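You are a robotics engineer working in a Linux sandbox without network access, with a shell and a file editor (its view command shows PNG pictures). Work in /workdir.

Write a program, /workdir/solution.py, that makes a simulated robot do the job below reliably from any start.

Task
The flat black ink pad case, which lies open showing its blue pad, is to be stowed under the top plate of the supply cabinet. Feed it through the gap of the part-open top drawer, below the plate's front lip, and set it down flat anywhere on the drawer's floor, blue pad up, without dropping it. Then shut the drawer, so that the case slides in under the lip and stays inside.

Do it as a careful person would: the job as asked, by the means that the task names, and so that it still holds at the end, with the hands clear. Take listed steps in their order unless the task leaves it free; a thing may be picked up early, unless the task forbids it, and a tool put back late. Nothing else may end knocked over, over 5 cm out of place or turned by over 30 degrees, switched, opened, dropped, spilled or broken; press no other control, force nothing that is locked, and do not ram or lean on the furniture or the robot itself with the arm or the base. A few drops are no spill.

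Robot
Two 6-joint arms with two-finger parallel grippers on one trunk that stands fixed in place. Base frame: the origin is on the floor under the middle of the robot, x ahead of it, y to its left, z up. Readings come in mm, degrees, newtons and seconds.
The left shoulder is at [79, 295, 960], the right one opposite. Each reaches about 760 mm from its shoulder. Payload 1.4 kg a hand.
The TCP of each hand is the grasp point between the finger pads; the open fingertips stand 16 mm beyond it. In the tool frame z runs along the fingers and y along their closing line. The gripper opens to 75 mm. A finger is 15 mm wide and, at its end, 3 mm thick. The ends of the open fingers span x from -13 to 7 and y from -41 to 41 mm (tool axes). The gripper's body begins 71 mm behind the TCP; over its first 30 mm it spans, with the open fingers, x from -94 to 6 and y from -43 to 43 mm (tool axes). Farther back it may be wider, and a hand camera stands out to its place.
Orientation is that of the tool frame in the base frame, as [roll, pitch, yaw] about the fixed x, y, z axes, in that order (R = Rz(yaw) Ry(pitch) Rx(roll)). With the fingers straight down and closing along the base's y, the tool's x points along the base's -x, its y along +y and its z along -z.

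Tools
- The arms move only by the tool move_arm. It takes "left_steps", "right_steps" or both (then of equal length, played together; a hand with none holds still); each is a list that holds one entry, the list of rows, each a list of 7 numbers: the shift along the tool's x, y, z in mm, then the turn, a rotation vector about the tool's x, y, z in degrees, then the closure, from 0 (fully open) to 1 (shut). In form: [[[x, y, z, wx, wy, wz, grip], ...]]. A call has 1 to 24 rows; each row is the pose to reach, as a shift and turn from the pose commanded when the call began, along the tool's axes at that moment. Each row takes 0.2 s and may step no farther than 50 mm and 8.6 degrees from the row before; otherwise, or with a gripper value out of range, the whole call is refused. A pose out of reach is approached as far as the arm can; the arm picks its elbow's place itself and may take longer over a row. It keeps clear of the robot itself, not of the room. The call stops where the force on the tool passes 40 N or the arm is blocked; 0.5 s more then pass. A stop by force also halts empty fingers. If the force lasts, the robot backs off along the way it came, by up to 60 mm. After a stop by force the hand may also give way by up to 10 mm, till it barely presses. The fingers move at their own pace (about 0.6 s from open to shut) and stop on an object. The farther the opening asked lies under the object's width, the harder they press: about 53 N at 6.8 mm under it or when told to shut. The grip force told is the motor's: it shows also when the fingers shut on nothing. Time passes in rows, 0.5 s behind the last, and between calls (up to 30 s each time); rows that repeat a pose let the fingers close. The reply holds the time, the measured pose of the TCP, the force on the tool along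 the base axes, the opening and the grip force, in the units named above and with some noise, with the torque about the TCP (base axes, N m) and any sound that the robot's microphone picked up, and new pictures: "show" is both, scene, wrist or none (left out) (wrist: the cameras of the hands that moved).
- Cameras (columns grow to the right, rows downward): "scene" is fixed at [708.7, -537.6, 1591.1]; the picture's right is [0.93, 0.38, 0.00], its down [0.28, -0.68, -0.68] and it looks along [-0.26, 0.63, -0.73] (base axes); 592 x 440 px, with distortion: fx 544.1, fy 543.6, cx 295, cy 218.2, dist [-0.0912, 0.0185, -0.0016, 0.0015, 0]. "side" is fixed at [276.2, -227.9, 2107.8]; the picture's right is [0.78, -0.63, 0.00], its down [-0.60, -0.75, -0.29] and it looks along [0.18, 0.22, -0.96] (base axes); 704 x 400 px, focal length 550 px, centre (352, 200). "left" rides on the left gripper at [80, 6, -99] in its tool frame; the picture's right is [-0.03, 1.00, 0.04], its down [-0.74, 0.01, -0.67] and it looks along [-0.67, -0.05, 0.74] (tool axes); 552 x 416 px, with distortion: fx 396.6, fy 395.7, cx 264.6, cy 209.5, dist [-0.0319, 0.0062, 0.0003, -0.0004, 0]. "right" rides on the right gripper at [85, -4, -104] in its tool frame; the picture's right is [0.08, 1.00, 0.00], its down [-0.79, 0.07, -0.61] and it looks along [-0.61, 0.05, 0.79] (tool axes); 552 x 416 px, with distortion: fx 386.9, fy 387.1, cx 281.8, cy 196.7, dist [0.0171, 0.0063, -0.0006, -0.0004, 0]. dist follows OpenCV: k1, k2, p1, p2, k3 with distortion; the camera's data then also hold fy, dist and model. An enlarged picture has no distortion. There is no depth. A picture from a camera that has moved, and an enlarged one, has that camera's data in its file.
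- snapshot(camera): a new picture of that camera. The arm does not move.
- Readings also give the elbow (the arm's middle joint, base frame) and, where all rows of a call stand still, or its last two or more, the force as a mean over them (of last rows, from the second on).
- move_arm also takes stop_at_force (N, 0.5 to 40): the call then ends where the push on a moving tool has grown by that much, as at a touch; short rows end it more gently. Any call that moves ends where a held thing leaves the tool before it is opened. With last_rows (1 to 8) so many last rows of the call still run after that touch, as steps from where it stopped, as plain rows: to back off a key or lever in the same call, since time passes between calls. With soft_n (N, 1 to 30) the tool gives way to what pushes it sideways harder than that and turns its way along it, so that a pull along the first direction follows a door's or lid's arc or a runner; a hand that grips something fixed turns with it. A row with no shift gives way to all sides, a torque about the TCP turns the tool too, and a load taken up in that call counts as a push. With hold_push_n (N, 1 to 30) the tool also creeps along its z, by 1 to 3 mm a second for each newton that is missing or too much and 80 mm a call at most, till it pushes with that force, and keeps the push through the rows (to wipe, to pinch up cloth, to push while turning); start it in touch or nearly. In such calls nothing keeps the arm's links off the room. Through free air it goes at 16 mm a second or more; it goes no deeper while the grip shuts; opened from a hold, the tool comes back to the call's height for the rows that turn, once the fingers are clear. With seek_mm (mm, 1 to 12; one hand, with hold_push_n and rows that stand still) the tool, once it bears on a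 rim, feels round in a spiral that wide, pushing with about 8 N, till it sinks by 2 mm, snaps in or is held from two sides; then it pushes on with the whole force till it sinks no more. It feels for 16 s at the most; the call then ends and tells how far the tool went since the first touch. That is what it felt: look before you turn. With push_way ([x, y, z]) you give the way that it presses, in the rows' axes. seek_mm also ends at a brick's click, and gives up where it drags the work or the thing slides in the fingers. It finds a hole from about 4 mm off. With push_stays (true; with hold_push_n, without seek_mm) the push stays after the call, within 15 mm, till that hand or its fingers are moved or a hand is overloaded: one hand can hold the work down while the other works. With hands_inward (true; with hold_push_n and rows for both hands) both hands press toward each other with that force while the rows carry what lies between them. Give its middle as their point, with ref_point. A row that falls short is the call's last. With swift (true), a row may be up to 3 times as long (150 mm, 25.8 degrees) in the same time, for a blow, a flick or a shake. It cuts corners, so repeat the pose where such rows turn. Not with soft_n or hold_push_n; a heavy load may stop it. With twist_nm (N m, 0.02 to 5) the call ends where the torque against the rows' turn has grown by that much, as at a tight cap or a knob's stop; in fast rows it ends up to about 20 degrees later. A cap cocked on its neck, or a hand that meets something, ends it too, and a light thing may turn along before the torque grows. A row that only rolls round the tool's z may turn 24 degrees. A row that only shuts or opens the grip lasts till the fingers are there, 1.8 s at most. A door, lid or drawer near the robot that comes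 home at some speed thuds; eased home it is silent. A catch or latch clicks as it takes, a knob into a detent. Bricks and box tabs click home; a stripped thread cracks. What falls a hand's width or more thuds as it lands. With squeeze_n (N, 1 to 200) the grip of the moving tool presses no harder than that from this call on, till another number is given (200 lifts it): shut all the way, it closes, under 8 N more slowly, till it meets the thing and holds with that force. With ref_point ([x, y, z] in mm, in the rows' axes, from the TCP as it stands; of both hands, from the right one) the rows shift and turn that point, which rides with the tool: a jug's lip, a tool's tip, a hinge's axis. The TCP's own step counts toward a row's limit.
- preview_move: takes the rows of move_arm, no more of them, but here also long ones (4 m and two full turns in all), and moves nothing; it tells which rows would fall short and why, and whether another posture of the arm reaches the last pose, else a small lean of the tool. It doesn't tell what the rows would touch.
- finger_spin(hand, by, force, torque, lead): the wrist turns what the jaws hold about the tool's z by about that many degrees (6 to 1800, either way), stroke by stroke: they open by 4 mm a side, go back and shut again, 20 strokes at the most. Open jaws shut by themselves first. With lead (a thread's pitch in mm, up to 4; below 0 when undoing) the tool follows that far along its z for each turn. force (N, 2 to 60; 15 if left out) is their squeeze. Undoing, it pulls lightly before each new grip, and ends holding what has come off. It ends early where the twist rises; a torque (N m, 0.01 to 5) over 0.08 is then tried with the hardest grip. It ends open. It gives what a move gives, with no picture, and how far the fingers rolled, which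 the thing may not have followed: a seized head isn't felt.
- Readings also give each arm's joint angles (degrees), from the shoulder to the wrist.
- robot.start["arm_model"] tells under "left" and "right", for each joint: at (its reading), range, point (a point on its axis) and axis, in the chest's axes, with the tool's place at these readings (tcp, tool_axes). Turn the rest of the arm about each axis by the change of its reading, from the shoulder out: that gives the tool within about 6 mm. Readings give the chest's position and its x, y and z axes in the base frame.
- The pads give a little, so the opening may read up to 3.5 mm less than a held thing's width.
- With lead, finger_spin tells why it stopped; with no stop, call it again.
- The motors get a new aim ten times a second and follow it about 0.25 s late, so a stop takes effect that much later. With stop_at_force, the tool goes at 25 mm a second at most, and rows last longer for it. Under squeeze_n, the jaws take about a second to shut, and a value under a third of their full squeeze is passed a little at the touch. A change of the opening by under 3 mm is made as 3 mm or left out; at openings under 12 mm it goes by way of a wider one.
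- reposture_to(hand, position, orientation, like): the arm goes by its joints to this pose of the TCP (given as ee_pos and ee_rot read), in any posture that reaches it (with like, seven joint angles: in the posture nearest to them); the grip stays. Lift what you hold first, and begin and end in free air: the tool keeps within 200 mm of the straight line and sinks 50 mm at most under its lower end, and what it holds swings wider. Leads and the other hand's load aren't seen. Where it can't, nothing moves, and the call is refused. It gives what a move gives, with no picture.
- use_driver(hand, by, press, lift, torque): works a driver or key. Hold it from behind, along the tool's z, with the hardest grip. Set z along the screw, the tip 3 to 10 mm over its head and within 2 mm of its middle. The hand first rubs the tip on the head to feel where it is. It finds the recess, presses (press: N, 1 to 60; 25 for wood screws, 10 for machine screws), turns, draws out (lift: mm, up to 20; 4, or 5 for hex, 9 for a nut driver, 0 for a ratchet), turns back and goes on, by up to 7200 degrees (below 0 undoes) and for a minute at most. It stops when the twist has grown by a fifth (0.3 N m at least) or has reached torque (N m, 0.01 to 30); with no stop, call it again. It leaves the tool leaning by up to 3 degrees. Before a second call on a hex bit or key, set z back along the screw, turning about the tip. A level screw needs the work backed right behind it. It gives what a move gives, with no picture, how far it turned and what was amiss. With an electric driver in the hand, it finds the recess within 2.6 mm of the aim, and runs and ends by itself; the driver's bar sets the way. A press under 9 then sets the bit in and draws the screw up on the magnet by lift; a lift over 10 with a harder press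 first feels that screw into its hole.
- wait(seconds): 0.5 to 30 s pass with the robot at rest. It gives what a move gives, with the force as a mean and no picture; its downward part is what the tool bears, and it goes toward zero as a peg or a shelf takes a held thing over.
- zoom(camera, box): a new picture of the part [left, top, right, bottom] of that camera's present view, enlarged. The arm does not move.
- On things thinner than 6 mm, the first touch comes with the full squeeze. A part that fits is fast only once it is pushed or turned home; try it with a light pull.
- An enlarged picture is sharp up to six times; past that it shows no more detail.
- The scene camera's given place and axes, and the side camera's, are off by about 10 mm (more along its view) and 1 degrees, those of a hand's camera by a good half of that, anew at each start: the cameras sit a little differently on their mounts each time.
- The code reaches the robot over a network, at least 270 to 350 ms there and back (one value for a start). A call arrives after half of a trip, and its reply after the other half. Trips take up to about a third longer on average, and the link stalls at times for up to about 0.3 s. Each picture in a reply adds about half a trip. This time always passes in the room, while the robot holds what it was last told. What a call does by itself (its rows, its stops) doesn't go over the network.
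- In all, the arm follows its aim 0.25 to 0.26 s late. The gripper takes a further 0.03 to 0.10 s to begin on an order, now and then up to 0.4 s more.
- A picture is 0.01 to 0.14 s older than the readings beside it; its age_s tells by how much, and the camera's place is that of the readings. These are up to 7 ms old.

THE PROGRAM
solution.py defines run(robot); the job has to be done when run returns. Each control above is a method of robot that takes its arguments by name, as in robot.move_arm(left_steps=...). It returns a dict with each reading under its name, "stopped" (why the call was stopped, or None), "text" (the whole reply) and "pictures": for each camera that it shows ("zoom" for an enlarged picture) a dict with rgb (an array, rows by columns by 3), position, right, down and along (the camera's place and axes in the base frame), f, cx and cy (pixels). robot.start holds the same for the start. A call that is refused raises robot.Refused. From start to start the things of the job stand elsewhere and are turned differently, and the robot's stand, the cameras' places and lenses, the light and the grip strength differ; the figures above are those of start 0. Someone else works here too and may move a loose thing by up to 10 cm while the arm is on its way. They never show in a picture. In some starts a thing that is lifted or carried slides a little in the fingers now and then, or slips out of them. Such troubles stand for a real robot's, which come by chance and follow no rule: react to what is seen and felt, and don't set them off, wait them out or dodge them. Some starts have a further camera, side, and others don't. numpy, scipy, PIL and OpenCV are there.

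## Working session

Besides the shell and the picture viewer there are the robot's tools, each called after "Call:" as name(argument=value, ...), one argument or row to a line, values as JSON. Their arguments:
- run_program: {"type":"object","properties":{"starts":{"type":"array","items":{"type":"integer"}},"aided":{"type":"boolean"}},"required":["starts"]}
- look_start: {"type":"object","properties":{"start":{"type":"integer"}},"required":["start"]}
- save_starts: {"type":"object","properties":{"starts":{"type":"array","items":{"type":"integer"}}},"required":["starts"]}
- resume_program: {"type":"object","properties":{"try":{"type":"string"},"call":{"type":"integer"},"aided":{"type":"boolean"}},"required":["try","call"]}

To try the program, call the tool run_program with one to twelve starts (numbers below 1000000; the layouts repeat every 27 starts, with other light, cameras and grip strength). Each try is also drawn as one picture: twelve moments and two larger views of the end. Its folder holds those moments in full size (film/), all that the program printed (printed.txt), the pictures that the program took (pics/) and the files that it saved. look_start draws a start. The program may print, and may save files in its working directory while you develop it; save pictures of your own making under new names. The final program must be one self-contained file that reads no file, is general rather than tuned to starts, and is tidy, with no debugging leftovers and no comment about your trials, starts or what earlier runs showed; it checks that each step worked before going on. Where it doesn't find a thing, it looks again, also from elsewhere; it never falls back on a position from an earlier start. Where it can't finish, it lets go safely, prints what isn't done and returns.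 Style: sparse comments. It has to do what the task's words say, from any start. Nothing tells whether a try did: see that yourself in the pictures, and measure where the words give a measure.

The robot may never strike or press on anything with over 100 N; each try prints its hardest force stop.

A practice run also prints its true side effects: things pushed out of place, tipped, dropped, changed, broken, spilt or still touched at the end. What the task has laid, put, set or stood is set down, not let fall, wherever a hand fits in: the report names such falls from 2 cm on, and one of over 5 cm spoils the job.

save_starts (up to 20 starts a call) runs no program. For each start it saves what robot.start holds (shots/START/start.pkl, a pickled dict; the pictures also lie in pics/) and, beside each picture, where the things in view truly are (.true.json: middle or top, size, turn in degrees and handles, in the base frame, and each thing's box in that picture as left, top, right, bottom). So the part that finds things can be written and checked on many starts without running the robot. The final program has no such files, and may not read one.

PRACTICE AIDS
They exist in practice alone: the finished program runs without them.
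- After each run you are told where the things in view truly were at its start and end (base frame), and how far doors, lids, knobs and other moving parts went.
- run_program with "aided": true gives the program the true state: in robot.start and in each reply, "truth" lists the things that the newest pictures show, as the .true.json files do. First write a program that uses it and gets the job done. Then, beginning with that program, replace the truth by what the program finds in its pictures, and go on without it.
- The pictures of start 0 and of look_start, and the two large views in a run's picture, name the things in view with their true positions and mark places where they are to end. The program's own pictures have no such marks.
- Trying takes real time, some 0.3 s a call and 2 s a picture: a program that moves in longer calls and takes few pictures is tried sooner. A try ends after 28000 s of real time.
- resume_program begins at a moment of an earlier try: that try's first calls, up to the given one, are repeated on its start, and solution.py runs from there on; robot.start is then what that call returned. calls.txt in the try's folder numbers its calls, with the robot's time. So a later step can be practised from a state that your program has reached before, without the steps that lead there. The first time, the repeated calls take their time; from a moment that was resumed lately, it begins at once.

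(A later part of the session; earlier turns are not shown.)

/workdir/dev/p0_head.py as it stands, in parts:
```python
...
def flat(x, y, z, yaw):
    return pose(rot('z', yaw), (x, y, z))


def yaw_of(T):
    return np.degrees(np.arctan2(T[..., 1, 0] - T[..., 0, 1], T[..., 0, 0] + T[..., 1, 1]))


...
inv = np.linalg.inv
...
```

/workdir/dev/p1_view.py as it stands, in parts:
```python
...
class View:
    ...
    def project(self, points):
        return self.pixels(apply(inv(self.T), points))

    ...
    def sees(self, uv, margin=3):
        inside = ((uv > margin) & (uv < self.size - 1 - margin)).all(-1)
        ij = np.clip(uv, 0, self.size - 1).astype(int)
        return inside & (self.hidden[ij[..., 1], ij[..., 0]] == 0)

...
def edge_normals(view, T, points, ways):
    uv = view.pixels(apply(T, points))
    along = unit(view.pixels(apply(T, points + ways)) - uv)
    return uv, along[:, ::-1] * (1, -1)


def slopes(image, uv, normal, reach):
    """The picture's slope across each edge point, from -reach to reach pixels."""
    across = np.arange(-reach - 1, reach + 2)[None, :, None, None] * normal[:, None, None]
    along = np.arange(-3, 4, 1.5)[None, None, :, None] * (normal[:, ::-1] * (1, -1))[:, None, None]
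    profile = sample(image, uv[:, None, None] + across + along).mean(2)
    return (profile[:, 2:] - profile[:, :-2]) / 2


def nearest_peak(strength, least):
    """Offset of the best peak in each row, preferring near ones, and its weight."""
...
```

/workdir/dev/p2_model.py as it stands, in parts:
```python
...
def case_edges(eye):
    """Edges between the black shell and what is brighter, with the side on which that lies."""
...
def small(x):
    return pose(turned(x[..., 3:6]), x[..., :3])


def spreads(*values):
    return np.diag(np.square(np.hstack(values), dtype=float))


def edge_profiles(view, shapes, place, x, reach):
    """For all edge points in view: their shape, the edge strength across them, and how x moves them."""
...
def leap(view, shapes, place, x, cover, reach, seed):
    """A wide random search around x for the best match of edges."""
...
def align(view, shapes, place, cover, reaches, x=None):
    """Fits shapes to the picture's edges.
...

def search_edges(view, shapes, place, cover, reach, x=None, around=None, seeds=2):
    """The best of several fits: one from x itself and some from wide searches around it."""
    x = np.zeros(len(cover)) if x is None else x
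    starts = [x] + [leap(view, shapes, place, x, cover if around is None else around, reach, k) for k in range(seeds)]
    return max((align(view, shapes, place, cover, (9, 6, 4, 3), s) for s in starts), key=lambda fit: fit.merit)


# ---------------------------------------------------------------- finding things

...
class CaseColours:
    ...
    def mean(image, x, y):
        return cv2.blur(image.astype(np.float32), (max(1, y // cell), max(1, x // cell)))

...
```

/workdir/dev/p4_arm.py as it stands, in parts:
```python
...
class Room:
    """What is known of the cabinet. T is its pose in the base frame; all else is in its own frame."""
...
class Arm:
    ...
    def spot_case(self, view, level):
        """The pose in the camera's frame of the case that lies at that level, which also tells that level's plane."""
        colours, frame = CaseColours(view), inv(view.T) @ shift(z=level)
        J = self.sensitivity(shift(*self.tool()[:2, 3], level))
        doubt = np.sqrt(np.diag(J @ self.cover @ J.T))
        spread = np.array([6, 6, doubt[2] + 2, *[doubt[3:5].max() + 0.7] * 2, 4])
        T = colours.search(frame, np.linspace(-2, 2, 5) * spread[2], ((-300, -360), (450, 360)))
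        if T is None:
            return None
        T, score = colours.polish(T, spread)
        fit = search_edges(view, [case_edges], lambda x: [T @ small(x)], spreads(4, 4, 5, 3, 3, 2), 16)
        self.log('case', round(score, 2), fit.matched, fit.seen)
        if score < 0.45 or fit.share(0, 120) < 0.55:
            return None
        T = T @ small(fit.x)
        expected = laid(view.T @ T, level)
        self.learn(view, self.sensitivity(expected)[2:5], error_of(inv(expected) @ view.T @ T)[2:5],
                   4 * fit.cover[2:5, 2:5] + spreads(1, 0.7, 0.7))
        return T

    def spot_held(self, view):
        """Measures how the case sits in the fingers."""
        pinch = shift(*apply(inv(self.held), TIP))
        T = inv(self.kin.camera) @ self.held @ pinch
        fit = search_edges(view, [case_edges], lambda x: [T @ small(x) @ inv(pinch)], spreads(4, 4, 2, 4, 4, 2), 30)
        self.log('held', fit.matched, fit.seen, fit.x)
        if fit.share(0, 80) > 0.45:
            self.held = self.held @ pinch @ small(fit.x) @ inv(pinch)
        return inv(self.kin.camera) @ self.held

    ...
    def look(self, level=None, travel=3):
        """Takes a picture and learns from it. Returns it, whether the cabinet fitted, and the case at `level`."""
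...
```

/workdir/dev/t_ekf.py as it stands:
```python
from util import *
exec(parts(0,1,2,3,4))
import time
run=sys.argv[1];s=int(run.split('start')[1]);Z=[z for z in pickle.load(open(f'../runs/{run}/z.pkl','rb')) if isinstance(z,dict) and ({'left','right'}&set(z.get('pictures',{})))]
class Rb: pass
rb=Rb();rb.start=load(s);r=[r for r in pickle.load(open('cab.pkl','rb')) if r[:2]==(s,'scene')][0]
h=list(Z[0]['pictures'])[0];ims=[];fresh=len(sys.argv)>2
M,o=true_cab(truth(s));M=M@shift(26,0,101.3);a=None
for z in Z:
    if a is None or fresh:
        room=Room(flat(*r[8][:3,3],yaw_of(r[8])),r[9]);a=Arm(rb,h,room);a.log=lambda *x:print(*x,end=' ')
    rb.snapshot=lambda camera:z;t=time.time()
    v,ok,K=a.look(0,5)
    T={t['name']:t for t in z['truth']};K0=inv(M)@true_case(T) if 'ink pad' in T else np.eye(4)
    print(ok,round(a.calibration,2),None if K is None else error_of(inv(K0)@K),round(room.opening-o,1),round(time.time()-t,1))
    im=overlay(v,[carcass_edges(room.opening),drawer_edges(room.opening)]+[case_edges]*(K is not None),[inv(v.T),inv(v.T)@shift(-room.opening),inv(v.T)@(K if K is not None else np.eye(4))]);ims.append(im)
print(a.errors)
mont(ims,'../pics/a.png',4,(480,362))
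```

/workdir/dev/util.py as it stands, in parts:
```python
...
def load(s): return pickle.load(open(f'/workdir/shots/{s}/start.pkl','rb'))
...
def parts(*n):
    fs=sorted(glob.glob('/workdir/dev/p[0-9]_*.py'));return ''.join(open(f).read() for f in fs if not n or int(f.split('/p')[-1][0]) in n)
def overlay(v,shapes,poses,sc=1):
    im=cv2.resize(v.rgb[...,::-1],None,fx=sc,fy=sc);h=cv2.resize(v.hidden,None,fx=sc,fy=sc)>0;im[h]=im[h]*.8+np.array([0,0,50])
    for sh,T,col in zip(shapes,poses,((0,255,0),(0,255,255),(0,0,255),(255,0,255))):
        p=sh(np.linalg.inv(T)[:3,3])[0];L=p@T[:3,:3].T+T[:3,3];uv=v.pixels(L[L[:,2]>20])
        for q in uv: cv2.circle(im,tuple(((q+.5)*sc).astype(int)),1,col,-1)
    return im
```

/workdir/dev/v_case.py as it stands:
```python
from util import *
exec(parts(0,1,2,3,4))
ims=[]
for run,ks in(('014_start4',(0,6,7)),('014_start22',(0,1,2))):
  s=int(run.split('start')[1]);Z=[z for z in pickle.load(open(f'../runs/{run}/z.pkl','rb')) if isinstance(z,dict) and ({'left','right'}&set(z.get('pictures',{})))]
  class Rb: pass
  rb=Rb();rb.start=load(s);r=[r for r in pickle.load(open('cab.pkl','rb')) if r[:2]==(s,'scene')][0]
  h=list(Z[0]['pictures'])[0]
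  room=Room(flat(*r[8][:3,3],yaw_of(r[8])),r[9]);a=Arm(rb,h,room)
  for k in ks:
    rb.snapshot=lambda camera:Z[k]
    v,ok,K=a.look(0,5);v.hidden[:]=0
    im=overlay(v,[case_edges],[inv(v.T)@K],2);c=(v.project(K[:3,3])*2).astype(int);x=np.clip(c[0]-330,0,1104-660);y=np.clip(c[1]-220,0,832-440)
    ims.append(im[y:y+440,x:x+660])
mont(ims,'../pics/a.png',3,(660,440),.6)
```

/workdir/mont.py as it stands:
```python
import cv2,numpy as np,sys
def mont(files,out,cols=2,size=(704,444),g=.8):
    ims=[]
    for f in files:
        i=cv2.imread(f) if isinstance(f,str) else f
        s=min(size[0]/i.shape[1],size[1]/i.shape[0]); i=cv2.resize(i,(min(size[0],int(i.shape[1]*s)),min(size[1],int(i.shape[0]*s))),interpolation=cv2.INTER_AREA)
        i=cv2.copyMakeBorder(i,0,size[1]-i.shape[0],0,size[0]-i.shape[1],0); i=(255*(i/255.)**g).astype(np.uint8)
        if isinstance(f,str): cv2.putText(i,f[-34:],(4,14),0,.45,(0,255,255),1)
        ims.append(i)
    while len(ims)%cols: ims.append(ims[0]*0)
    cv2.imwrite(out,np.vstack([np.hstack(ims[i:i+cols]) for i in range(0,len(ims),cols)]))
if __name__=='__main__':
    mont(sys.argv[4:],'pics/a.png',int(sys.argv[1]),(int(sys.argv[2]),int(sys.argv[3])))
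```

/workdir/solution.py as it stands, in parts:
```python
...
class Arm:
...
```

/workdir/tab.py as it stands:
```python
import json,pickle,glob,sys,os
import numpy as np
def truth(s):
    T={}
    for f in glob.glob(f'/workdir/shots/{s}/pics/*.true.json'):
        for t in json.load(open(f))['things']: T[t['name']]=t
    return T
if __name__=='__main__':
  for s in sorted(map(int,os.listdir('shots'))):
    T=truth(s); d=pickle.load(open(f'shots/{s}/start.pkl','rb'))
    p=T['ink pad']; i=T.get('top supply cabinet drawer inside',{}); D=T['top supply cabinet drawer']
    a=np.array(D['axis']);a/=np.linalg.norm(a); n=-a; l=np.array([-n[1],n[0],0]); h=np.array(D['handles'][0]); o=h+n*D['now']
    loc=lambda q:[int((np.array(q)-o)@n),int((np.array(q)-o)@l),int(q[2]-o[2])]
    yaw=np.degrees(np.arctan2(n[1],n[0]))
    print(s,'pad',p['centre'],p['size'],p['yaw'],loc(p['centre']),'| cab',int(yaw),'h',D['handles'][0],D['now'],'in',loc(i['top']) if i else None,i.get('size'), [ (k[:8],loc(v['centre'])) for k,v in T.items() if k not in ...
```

View /workdir/pics/a.png

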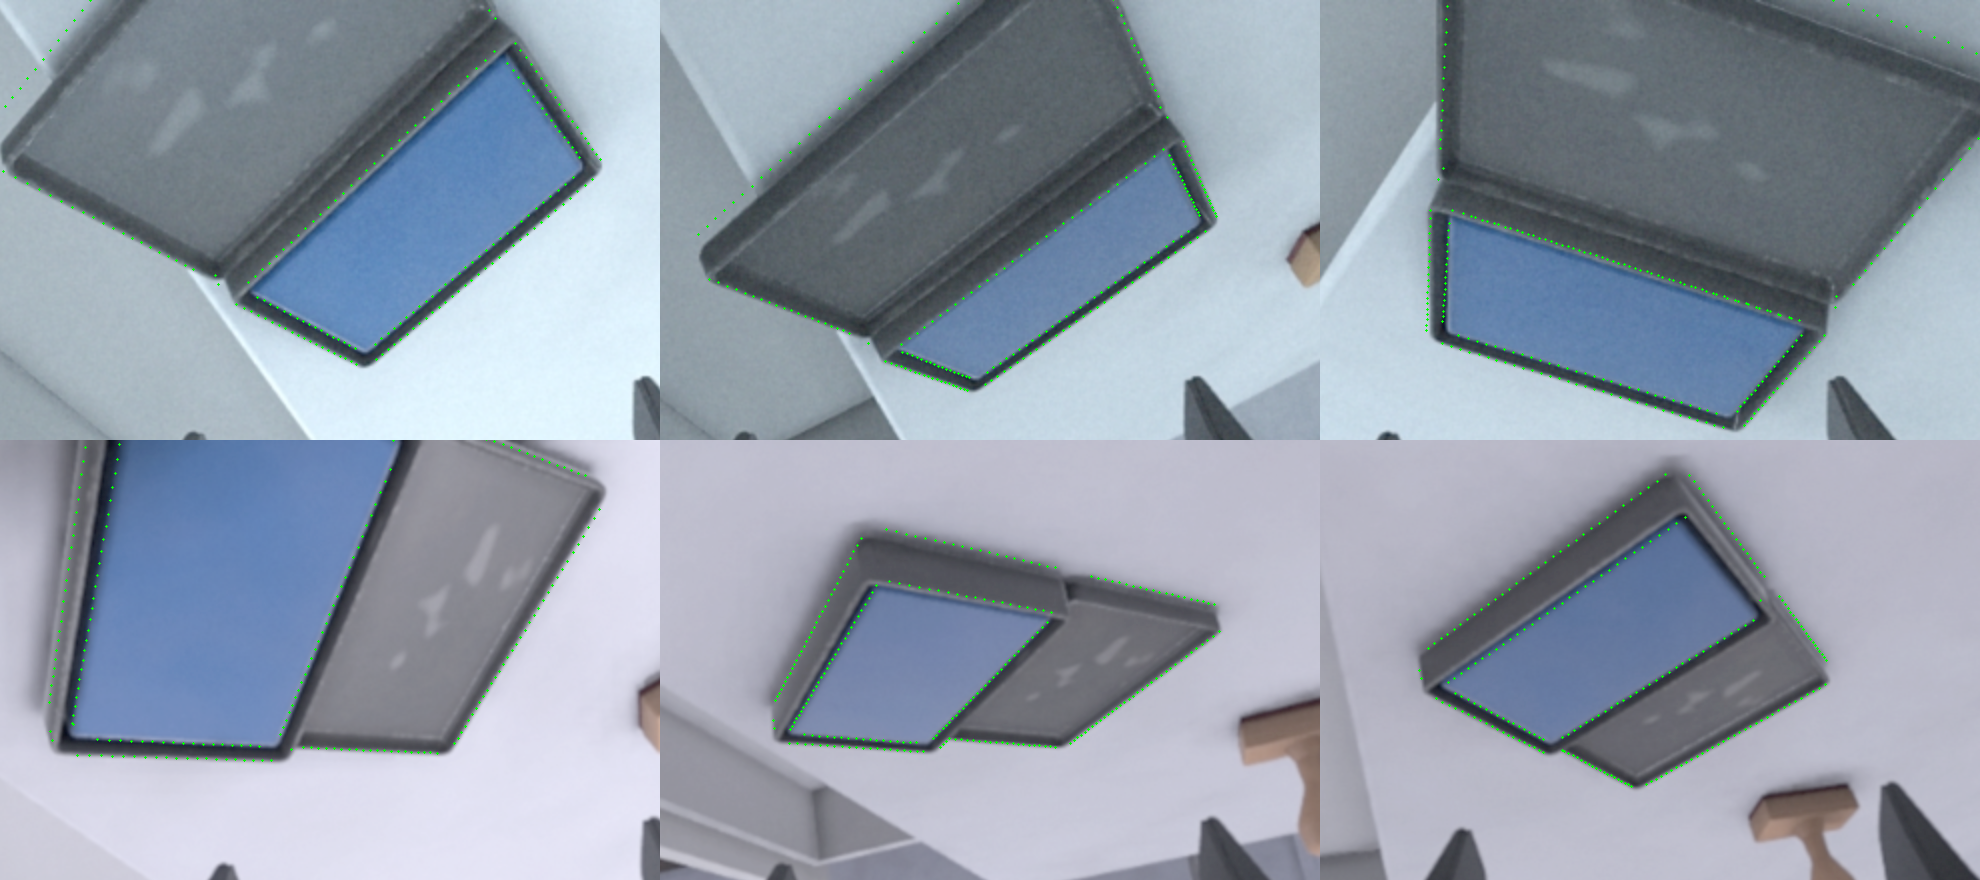

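```bash
cd /workdir/dev && python3 - <<'EOF'
s=open('p2_model.py').read()
old=s[s.index('def search_edges'):s.index('# ---------------------------------------------------------------- finding things')]
new='''def search_edges(view, shapes, place, cover, reach, seeds=2, near=False):
    """The best of several fits: from the guess itself and from wide searches around it."""
    x = np.zeros(len(cover))
    starts = [x] + [leap(view, shapes, place, x, cover, reach, k) for k in range(seeds)]
    fits = [align(view, shapes, place, cover, (9, 6, 4, 3), start) for start in starts]
    if near:
        fits += [align(view, shapes, place, cover, (30, 18, 10, 6, 4, 3), fit.x) for fit in fits]
    return max(fits, key=lambda fit: fit.merit)


'''
open('p2_model.py','w').write(s.replace(old,new))
s=open('p4_arm.py').read()
s=s.replace("3, 3, 2), 16)","3, 3, 2), 16, near=True)").replace("spreads(4, 4, 2, 4, 4, 2), 30)","spreads(4, 4, 2, 4, 4, 2), 30,\n                           near=True)")
open('p4_arm.py','w').write(s)
EOF
python3 v_case.py;  python3 t_ekf.py 014_start22 | cut -c1-170; python3 v_case.py
```

```text
case 1.37 [183] [188] cabinet [94 32] [94 32] [-0.2 -6.8  4.5 -1.   1.2  2.2 -1. ] 2.0 True 0.96 [-0.  -2.9  0.9 -0.1  1.2  0.3] 1.9 1.0
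case 1.7 [221] [251] cabinet [106  86] [110 100] [ 2.8  2.8 -2.6  0.5 -0.1  0.1 -1.5] 1.7 True 0.96 [-4.6 -4.9  1.7 -0.5 -0.8 -0.7] 0.4 0.8
case 1.7 [243] [248] cabinet [78 54] [78 55] [ 1.2  0.1  0.6 -0.1 -0.  -0.   1.2] 0.3 True 0.96 [-0.2 -1.8  0.3 -0.1  0.5  0.3] 1.6 0.7
case 1.7 [238] [248] cabinet [101  47] [101  47] [ 1.4  1.5 -1.3  0.2  0.1  0.1 -0.9] 1.0 True 0.96 [-3.8 -5.5  1.6 -0.7 -0.9 -0.5] 0.7 0.7
case 1.59 [251] [252] cabinet [154  34] [154  34] [-1.9  0.2  0.6 -0.1  0.  -0.2 -0. ] 0.3 True 0.96 [-0.9 -2.2  0.3 -0.1 -0.1  0. ] 0.7 0.8
case 1.6 [221] [234] cabinet [104  39] [108  40] [ 0.8  1.6 -1.5  0.2 -0.1  0.  -1.3] 0.8 True 0.96 [-2.4 -5.1  0.9 -0.3 -0.7 -0.3] -0.6 0.7
case 1.53 [188] [194] cabinet [84 50] [84 51] [ 3.2  1.5 -1.7  0.2 -0.2 -0.1  0.9] 1.9 True 0.96 [-2.2 -5.   2.2 -1.3 -1.  -0.6] 0.4 0.7
case 1.68 [250] [250] cabinet [162  22] [164  22] [-1.8 -0.7  1.4 -0.2  0.  -0.2 -0. ] 0.7 True 0.96 [ 1.1 -0.9 -0.4 -0.3  0.1  0.3] 0.4 0.8
case 1.19 [154] [170] cabinet [77 35] [77 35] [-1.2 -0.4  0.6 -0.1  0.  -0.   0.8] 0.3 True 0.96 [ 1.6 -2.1  0.3 -0.2  0.1 -0.1] 1.2 0.7
case 1.7 [268] [276] cabinet [100  47] [105  49] [ 2.6  1.4 -1.4  0.2 -0.1  0.1 -0.3] 0.8 True 0.96 [-1.7 -4.2  1.2 -0.8 -0.7 -0.5] 0.9 0.7
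case 1.7 [292] [295] cabinet [117  93] [121  98] [ 1.8  0.7 -1.1  0.1 -0.3  0.  -2. ] 0.8 True 0.96 [-0.8 -3.7  0.5 -0.5 -0.7 -0.9] -1.1 0.7
case 1.6 [191] [213] cabinet [89 29] [94 29] [-2.3 -0.2 -0.2  0.  -0.  -0.3  0. ] 0.3 True 0.96 [ 0.5 -3.3  0.4 -0.3 -0.6 -0.3] -1.1 0.7
case 1.7 [245] [250] cabinet [109  80] [109  80] [ 3.   0.3 -0.7  0.  -0.3  0.1 -0.4] 0.8 True 0.96 [-0.1 -3.   0.1 -0.6 -0.9 -0.5] -1.5 0.7
case 1.56 [246] [256] cabinet [99  0] [99  0] [ 0.3  0.4  0.7 -0.1 -0.1  0.1  0. ] 0.3 True 0.96 [-0.7  1.5 -0.3  0.1 -0.3 -0.3] -1.5 0.7
case 1.45 [185] [207] cabinet [34  0] [34  0] [ 1.   0.4  0.7 -0.1 -0.2 -0.   0. ] 0.5 True 0.96 [-0.9 -0.9 -0.4 -0.1 -0.1  0.1] -1.5 0.6
case 1.58 [248] [277] cabinet [67  0] [67  0] [-1.   0.4  0.1  0.1  0.  -0.1  0. ] 0.2 True 0.96 [-0.7  0.3  0.7 -0.  -0.3 -0.2] -1.5 0.7
[ -0.    0.1  -0.   -0.7  -0.8   3.9   1.5 -10.1 -14.7  -0.6  -0.    0.4]
```

View /workdir/pics/a.png

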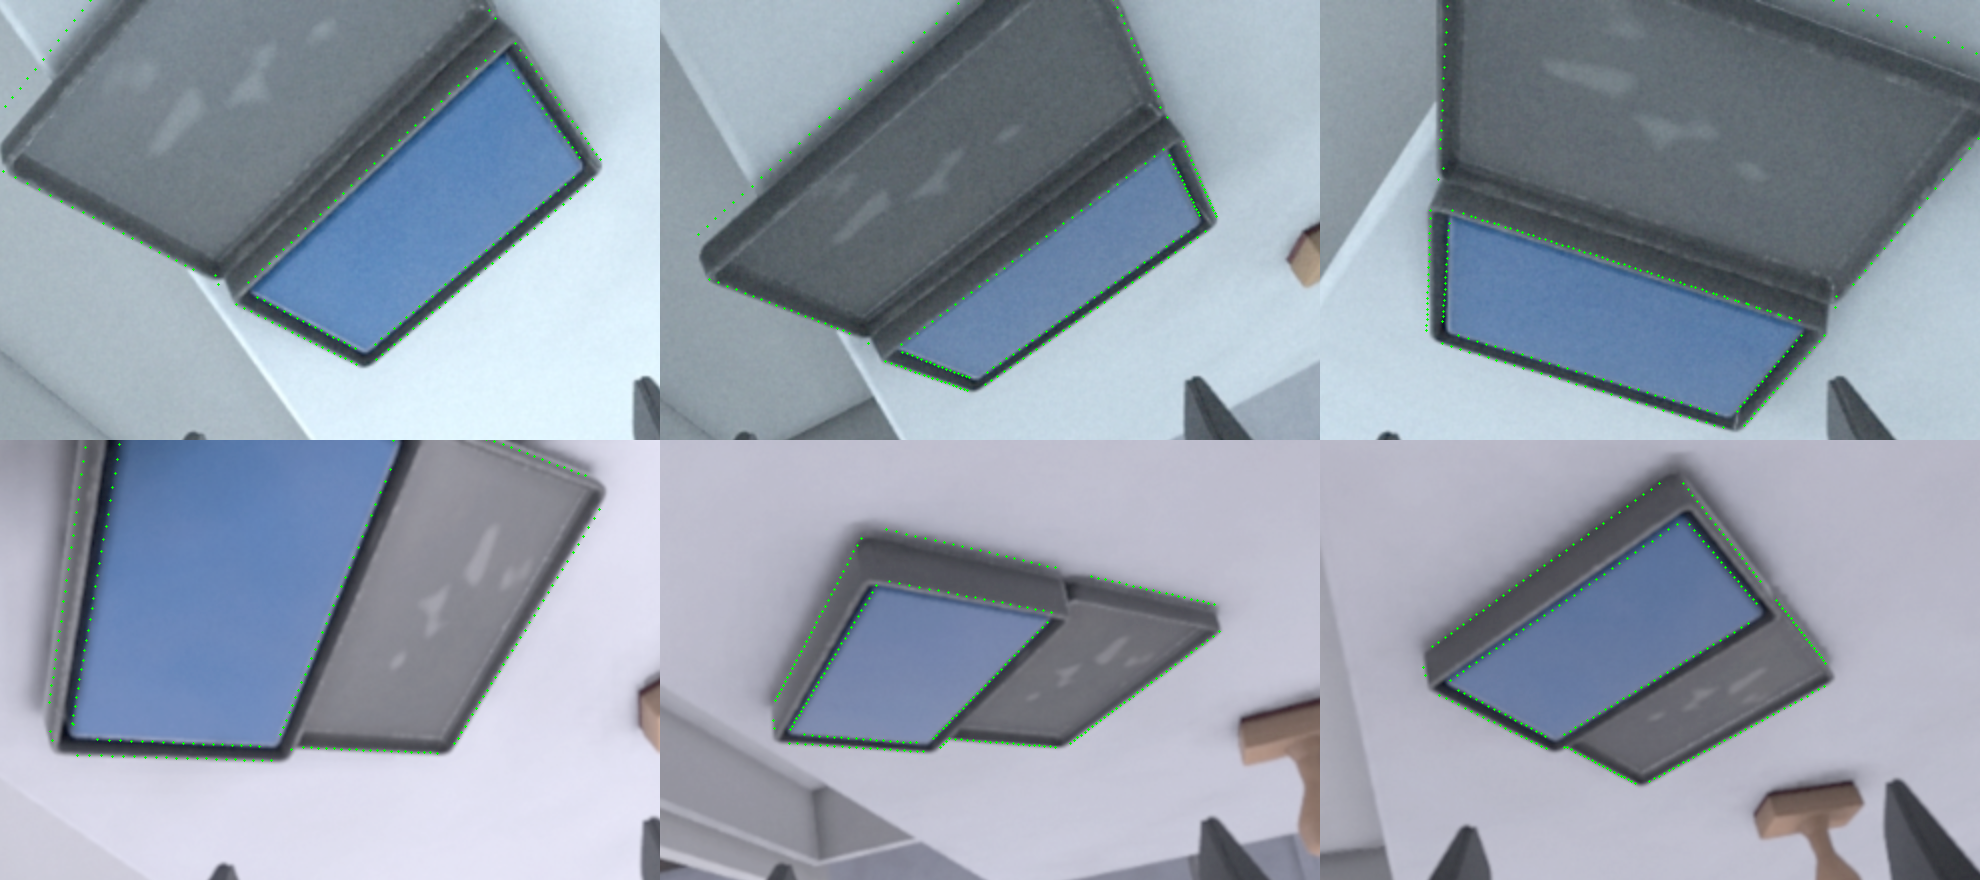

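```bash
cd /workdir/dev && cat cal_case.py; cat > t_res.py <<'EOF'
from util import *
exec(parts(0,1,2,3,4))
run='014_start4';ks=(0,6,7)
s=int(run.split('start')[1]);Z=[z for z in pickle.load(open(f'../runs/{run}/z.pkl','rb')) if isinstance(z,dict) and ({'left','right'}&set(z.get('pictures',{})))]
class Rb: pass
rb=Rb();rb.start=load(s);r=[r for r in pickle.load(open('cab.pkl','rb')) if r[:2]==(s,'scene')][0]
h=list(Z[0]['pictures'])[0];ims=[]
room=Room(flat(*r[8][:3,3],yaw_of(r[8])),r[9]);a=Arm(rb,h,room)
for k in ks:
    rb.snapshot=lambda camera:Z[k]
    v,ok,K=a.look(0,5);v.hidden[:]=0;T=inv(v.T)@K
    for R in((3,),(30,30,30,18,18,10,6,4,3)):
        f=align(v,[case_edges],lambda x:[T@small(x)],spreads(20,20,20,9,9,9),R);print(k,f.x,f.matched,f.seen)
    K=K@small(f.x)
    im=overlay(v,[case_edges],[inv(v.T)@K],2);c=(v.project(K[:3,3])*2).astype(int);x=np.clip(c[0]-330,0,1104-660);y=np.clip(c[1]-220,0,832-440)
    ims.append(im[y:y+440,x:x+660])
mont(ims,'../pics/a.png',3,(660,440),.6)
EOF
python3 t_res.py
```

```text
from util import *
exec(parts(0,1,2,3))
names='hx by0 by1 bh wall px py0 py1 ph lx ly0 ly1 lh z0 lz0'.split()
P0=np.array([55,-72,-2,16,2,50,-67,-7,14,55,2,72,8,0,0.])
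def boxes(P):
    hx,by0,by1,bh,wall,px,py0,py1,ph,lx,ly0,ly1,lh,z0,lz0=P
    return np.array([box(-px,px,py0,py1,2,ph),box(-hx,hx,by0,by0+wall,z0,bh),box(-hx,hx,by1-wall,by1,z0,bh),box(-hx,-hx+wall,by0,by1,z0,bh),box(hx-wall,hx,by0,by1,z0,bh),box(-lx,lx,ly0,ly1,lz0,lh),box(-hx+.5,hx-.5,by0+.5,ly1-.5,2,6)])
data=[[d['v'],d['T']] for d in pickle.load(open('err.pkl','rb'))]
P=P0.copy()
for it,reach in enumerate([8,7,6,5,4,4,3,3,3,3]):
    pw=np.ones(len(P))/4;pw[0]=1e6;A=np.diag(pw);B=(P0-P)*pw;rs=[];CASE=boxes(P)
    for D in data:
        v,T=D;eye=inv(T)[:3,3];p,w,sg=case_edges(eye);pa,_,ka,_=box_edges(CASE,eye,3,4);k=ka[norm(p[:,None]-pa,axis=2).argmin(1)]
        uv,n=edge_normals(v,T,p,w)
        r,wt=nearest_peak(sg[:,None]*slopes(v.root@np.float32([.2,.3,.5]),uv,n,reach)/3,.008);wt=wt*v.sees(uv)/(1+(r/(reach/3))**2)**2;rs+=list(abs(r[wt>0]))
        J=np.array([((v.pixels(apply(T@small(e*.01),p))-uv)*n).sum(1)/.01 for e in np.eye(6)]).T
        t=(p-CASE[k,0])/(CASE[k,1]-CASE[k,0]);K=[]
        for e in np.eye(len(P)):
            b2=boxes(P+e*.1);K.append(((v.pixels(apply(T,b2[k,0]+t*(b2[k,1]-b2[k,0])))-uv)*n).sum(1)/.1)
        K=np.array(K).T;H=J.T@(J*wt[:,None])+np.eye(6)*.01;gr=J.T@(wt*r);C=J.T@(K*wt[:,None])
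        A+=K.T@(K*wt[:,None])-C.T@np.linalg.solve(H,C);B+=K.T@(wt*r)-C.T@np.linalg.solve(H,gr);D[1]=T@small(np.linalg.solve(H,gr))
    P=P+np.linalg.solve(A,B)
    if it%3==0:print(np.median(rs).round(3),dict(zip(names,P.round(1).tolist())))
0 [-0.1 -0.3 -0.3 -0.1  0.1  0. ] [181] [210]
0 [-0.2 -0.5 -0.5 -0.1  0.2  0. ] [182] [210]
6 [-0.  -0.1 -0.1 -0.   0.   0. ] [217] [235]
6 [ 0.1  0.   0.   0.   0.  -0.1] [217] [232]
7 [ 0.2 -0.5 -0.4 -0.1  0.  -0.1] [222] [250]
7 [ 0.1 -0.3 -0.3 -0.1  0.  -0.1] [220] [250]
```

View /workdir/pics/a.png

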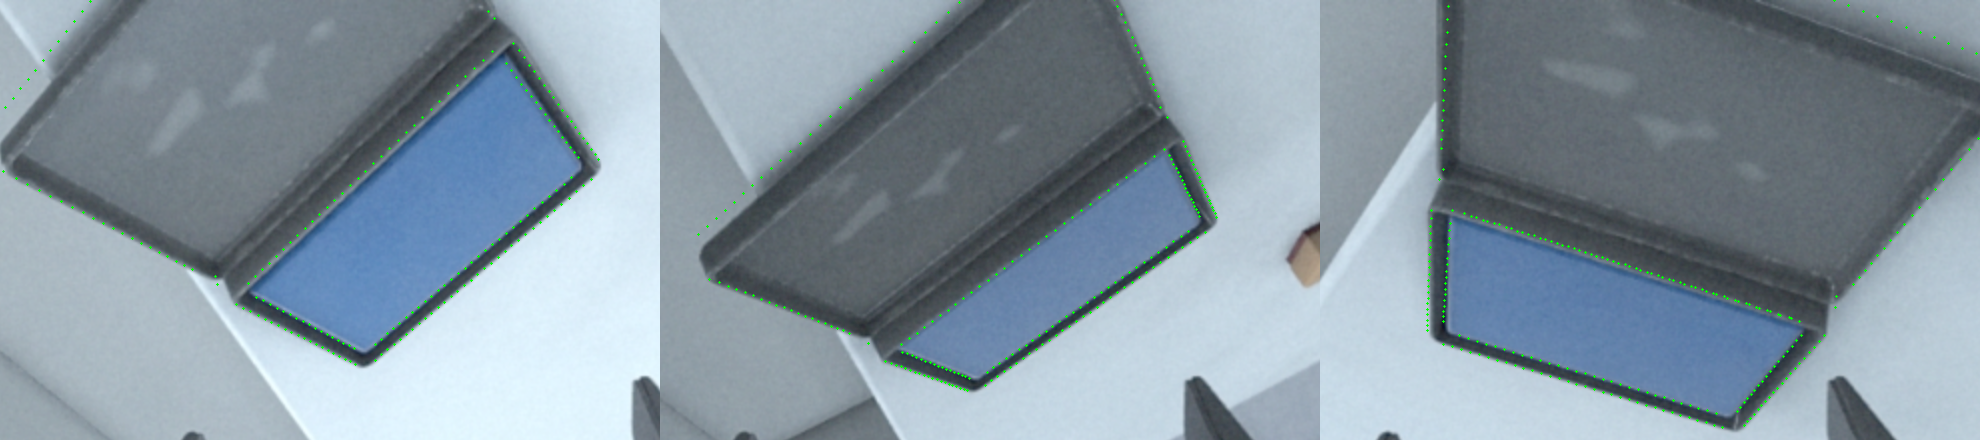

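```bash
cd /workdir/dev && cat >> t_res.py <<'EOF'
T=inv(v.T)@K
p,w,sg=case_edges(inv(T)[:3,3]);uv,n=edge_normals(v,T,p,w);st=sg[:,None]*slopes(v.shade,uv,n,30)/3;o,wt=nearest_peak(st,FAINT);ok=v.sees(uv)
key=np.where(w>0,999,p).round(1)
for k in np.unique(key,axis=0):
    m=(key==k).all(1)&ok
    if m.any():print(k,m.sum(),o[m][::4],wt[m].mean().round(1))
print(inv(T)[:3,3],v.f,v.c,v.dist)
EOF
python3 t_res.py | tail -16
```

```text
7 [ 0.2 -0.5 -0.4 -0.1  0.  -0.1] [222] [250]
7 [ 0.1 -0.3 -0.3 -0.1  0.  -0.1] [220] [250]
[-55.  999.    7.9] 13 [1.7 2.9 3.7 5.6] 1.0
[-54.6  -1.5 999. ] 4 [-2.4] 1.0
[-54.6 999.   15.5] 20 [-2.1 -1.5 -0.7 -0.   0.6] 1.0
[-50.  999.   13.7] 17 [-1.8 -1.4 -0.8 -0.1  0.7] 1.0
[ 50.  999.   13.7] 17 [0.3 0.2 0.4 0.4 0.6] 1.0
[ 54.6  -1.5 999. ] 4 [3.4] 1.0
[ 54.6 999.   15.5] 20 [-0.1 -0.1  0.1  0.1 -0.2] 1.0
[ 55.  999.    7.9] 20 [ 0.  -0.  -0.3 -0.1 -0.1] 1.0
[999.  -72.1  15.5] 33 [ 0.3  0.2  0.1  0.1  0.1  0.1  0.1 -0.   0. ] 1.0
[999.  -67.1  13.7] 30 [-0.2 -0.2 -0.2 -0.2 -0.3 -0.3 -0.3 -0.3] 1.0
[999.   -6.6  13.7] 30 [-0.   0.1 -0.1  0.3 -0.1  0.2  0.4  0.5] 1.0
[999.   -4.2  15.5] 32 [ 0.1  0.2 -0.2  0.1 -0.3 -0.2  0.2 -0. ] 1.0
[999.   71.9   0.5] 10 [-14.2 -13.8 -13.3] 1.0
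[-17.1 159.9 145.7] [397.2 397.9] [268.1 207.8] [-0.  0. -0.  0.  0.]
```

```bash
cd /workdir/dev && cat >> t_res.py <<'EOF'
for it in range(6):
    _,st,J=edge_profiles(v,[case_edges],lambda x:[T@small(x)],np.zeros(6),20);o,wt=nearest_peak(st,FAINT);x=np.linalg.lstsq(J*wt[:,None],o*wt,rcond=None)[0];T=T@small(x);print(x)
p,w,sg=case_edges(inv(T)[:3,3]);uv,n=edge_normals(v,T,p,w);st=sg[:,None]*slopes(v.shade,uv,n,30)/3;o,wt=nearest_peak(st,FAINT);ok=v.sees(uv)
key=np.where(w>0,999,p).round(1)
for k in np.unique(key,axis=0):
    m=(key==k).all(1)&ok
    if m.any():print(k,m.sum(),o[m][::4],wt[m].mean().round(1))
im=overlay(v,[case_edges],[T],4);cv2.imwrite('../pics/a.png',(255*(im[:900,400:1900]/255)**.6).astype(np.uint8))
EOF
python3 t_res.py | tail -19
```

```text
[-0.5  0.3  0.5  0.6 -0.7  0.9]
[-0.  -0.5 -0.2  0.2 -0.1 -0. ]
[-0.  -1.3 -0.5  0.4 -0.3 -0. ]
[-0.1 -1.4 -0.6  0.3 -0.4 -0.1]
[-0.  -0.1  0.   0.1 -0.2  0. ]
[ 0.  0.  0.  0.  0. -0.]
[-55.  999.    7.9] 14 [0.9 1.8 1.6 2.8] 1.0
[-54.6  -1.5 999. ] 4 [-2.3] 1.0
[-54.6 999.   15.5] 20 [-0.2 -0.1  0.3  0.6  0.7] 1.0
[-50.  999.   13.7] 17 [-0.3 -0.3 -0.2  0.1  0.3] 1.0
[ 50.  999.   13.7] 17 [-0.2 -0.7 -0.6 -0.6 -0.5] 1.0
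[ 54.6  -1.5 999. ] 4 [-0.1] 1.0
[ 54.6 999.   15.5] 20 [-0.8 -1.  -0.8 -0.8 -1.1] 1.0
[ 55.  999.    7.9] 20 [-0.6 -0.5 -0.9 -0.9 -1. ] 1.0
[999.  -72.1  15.5] 33 [-2.2 -2.  -1.6 -1.3 -1.  -0.7 -0.3 -0.   0.3] 1.0
[999.  -67.1  13.7] 30 [-2.3 -2.  -1.7 -1.3 -1.  -0.7 -0.3  0. ] 1.0
[999.   -6.6  13.7] 30 [1.2 1.7 1.9 2.5 2.4 3.  3.9 4.1] 1.0
[999.   -4.2  15.5] 32 [1.3 1.9 1.8 2.3 2.4 2.9 3.3 3.7] 1.0
[999.   71.9   0.5] 13 [-4.7 -4.3 -3.8 -3.2] 1.0
```

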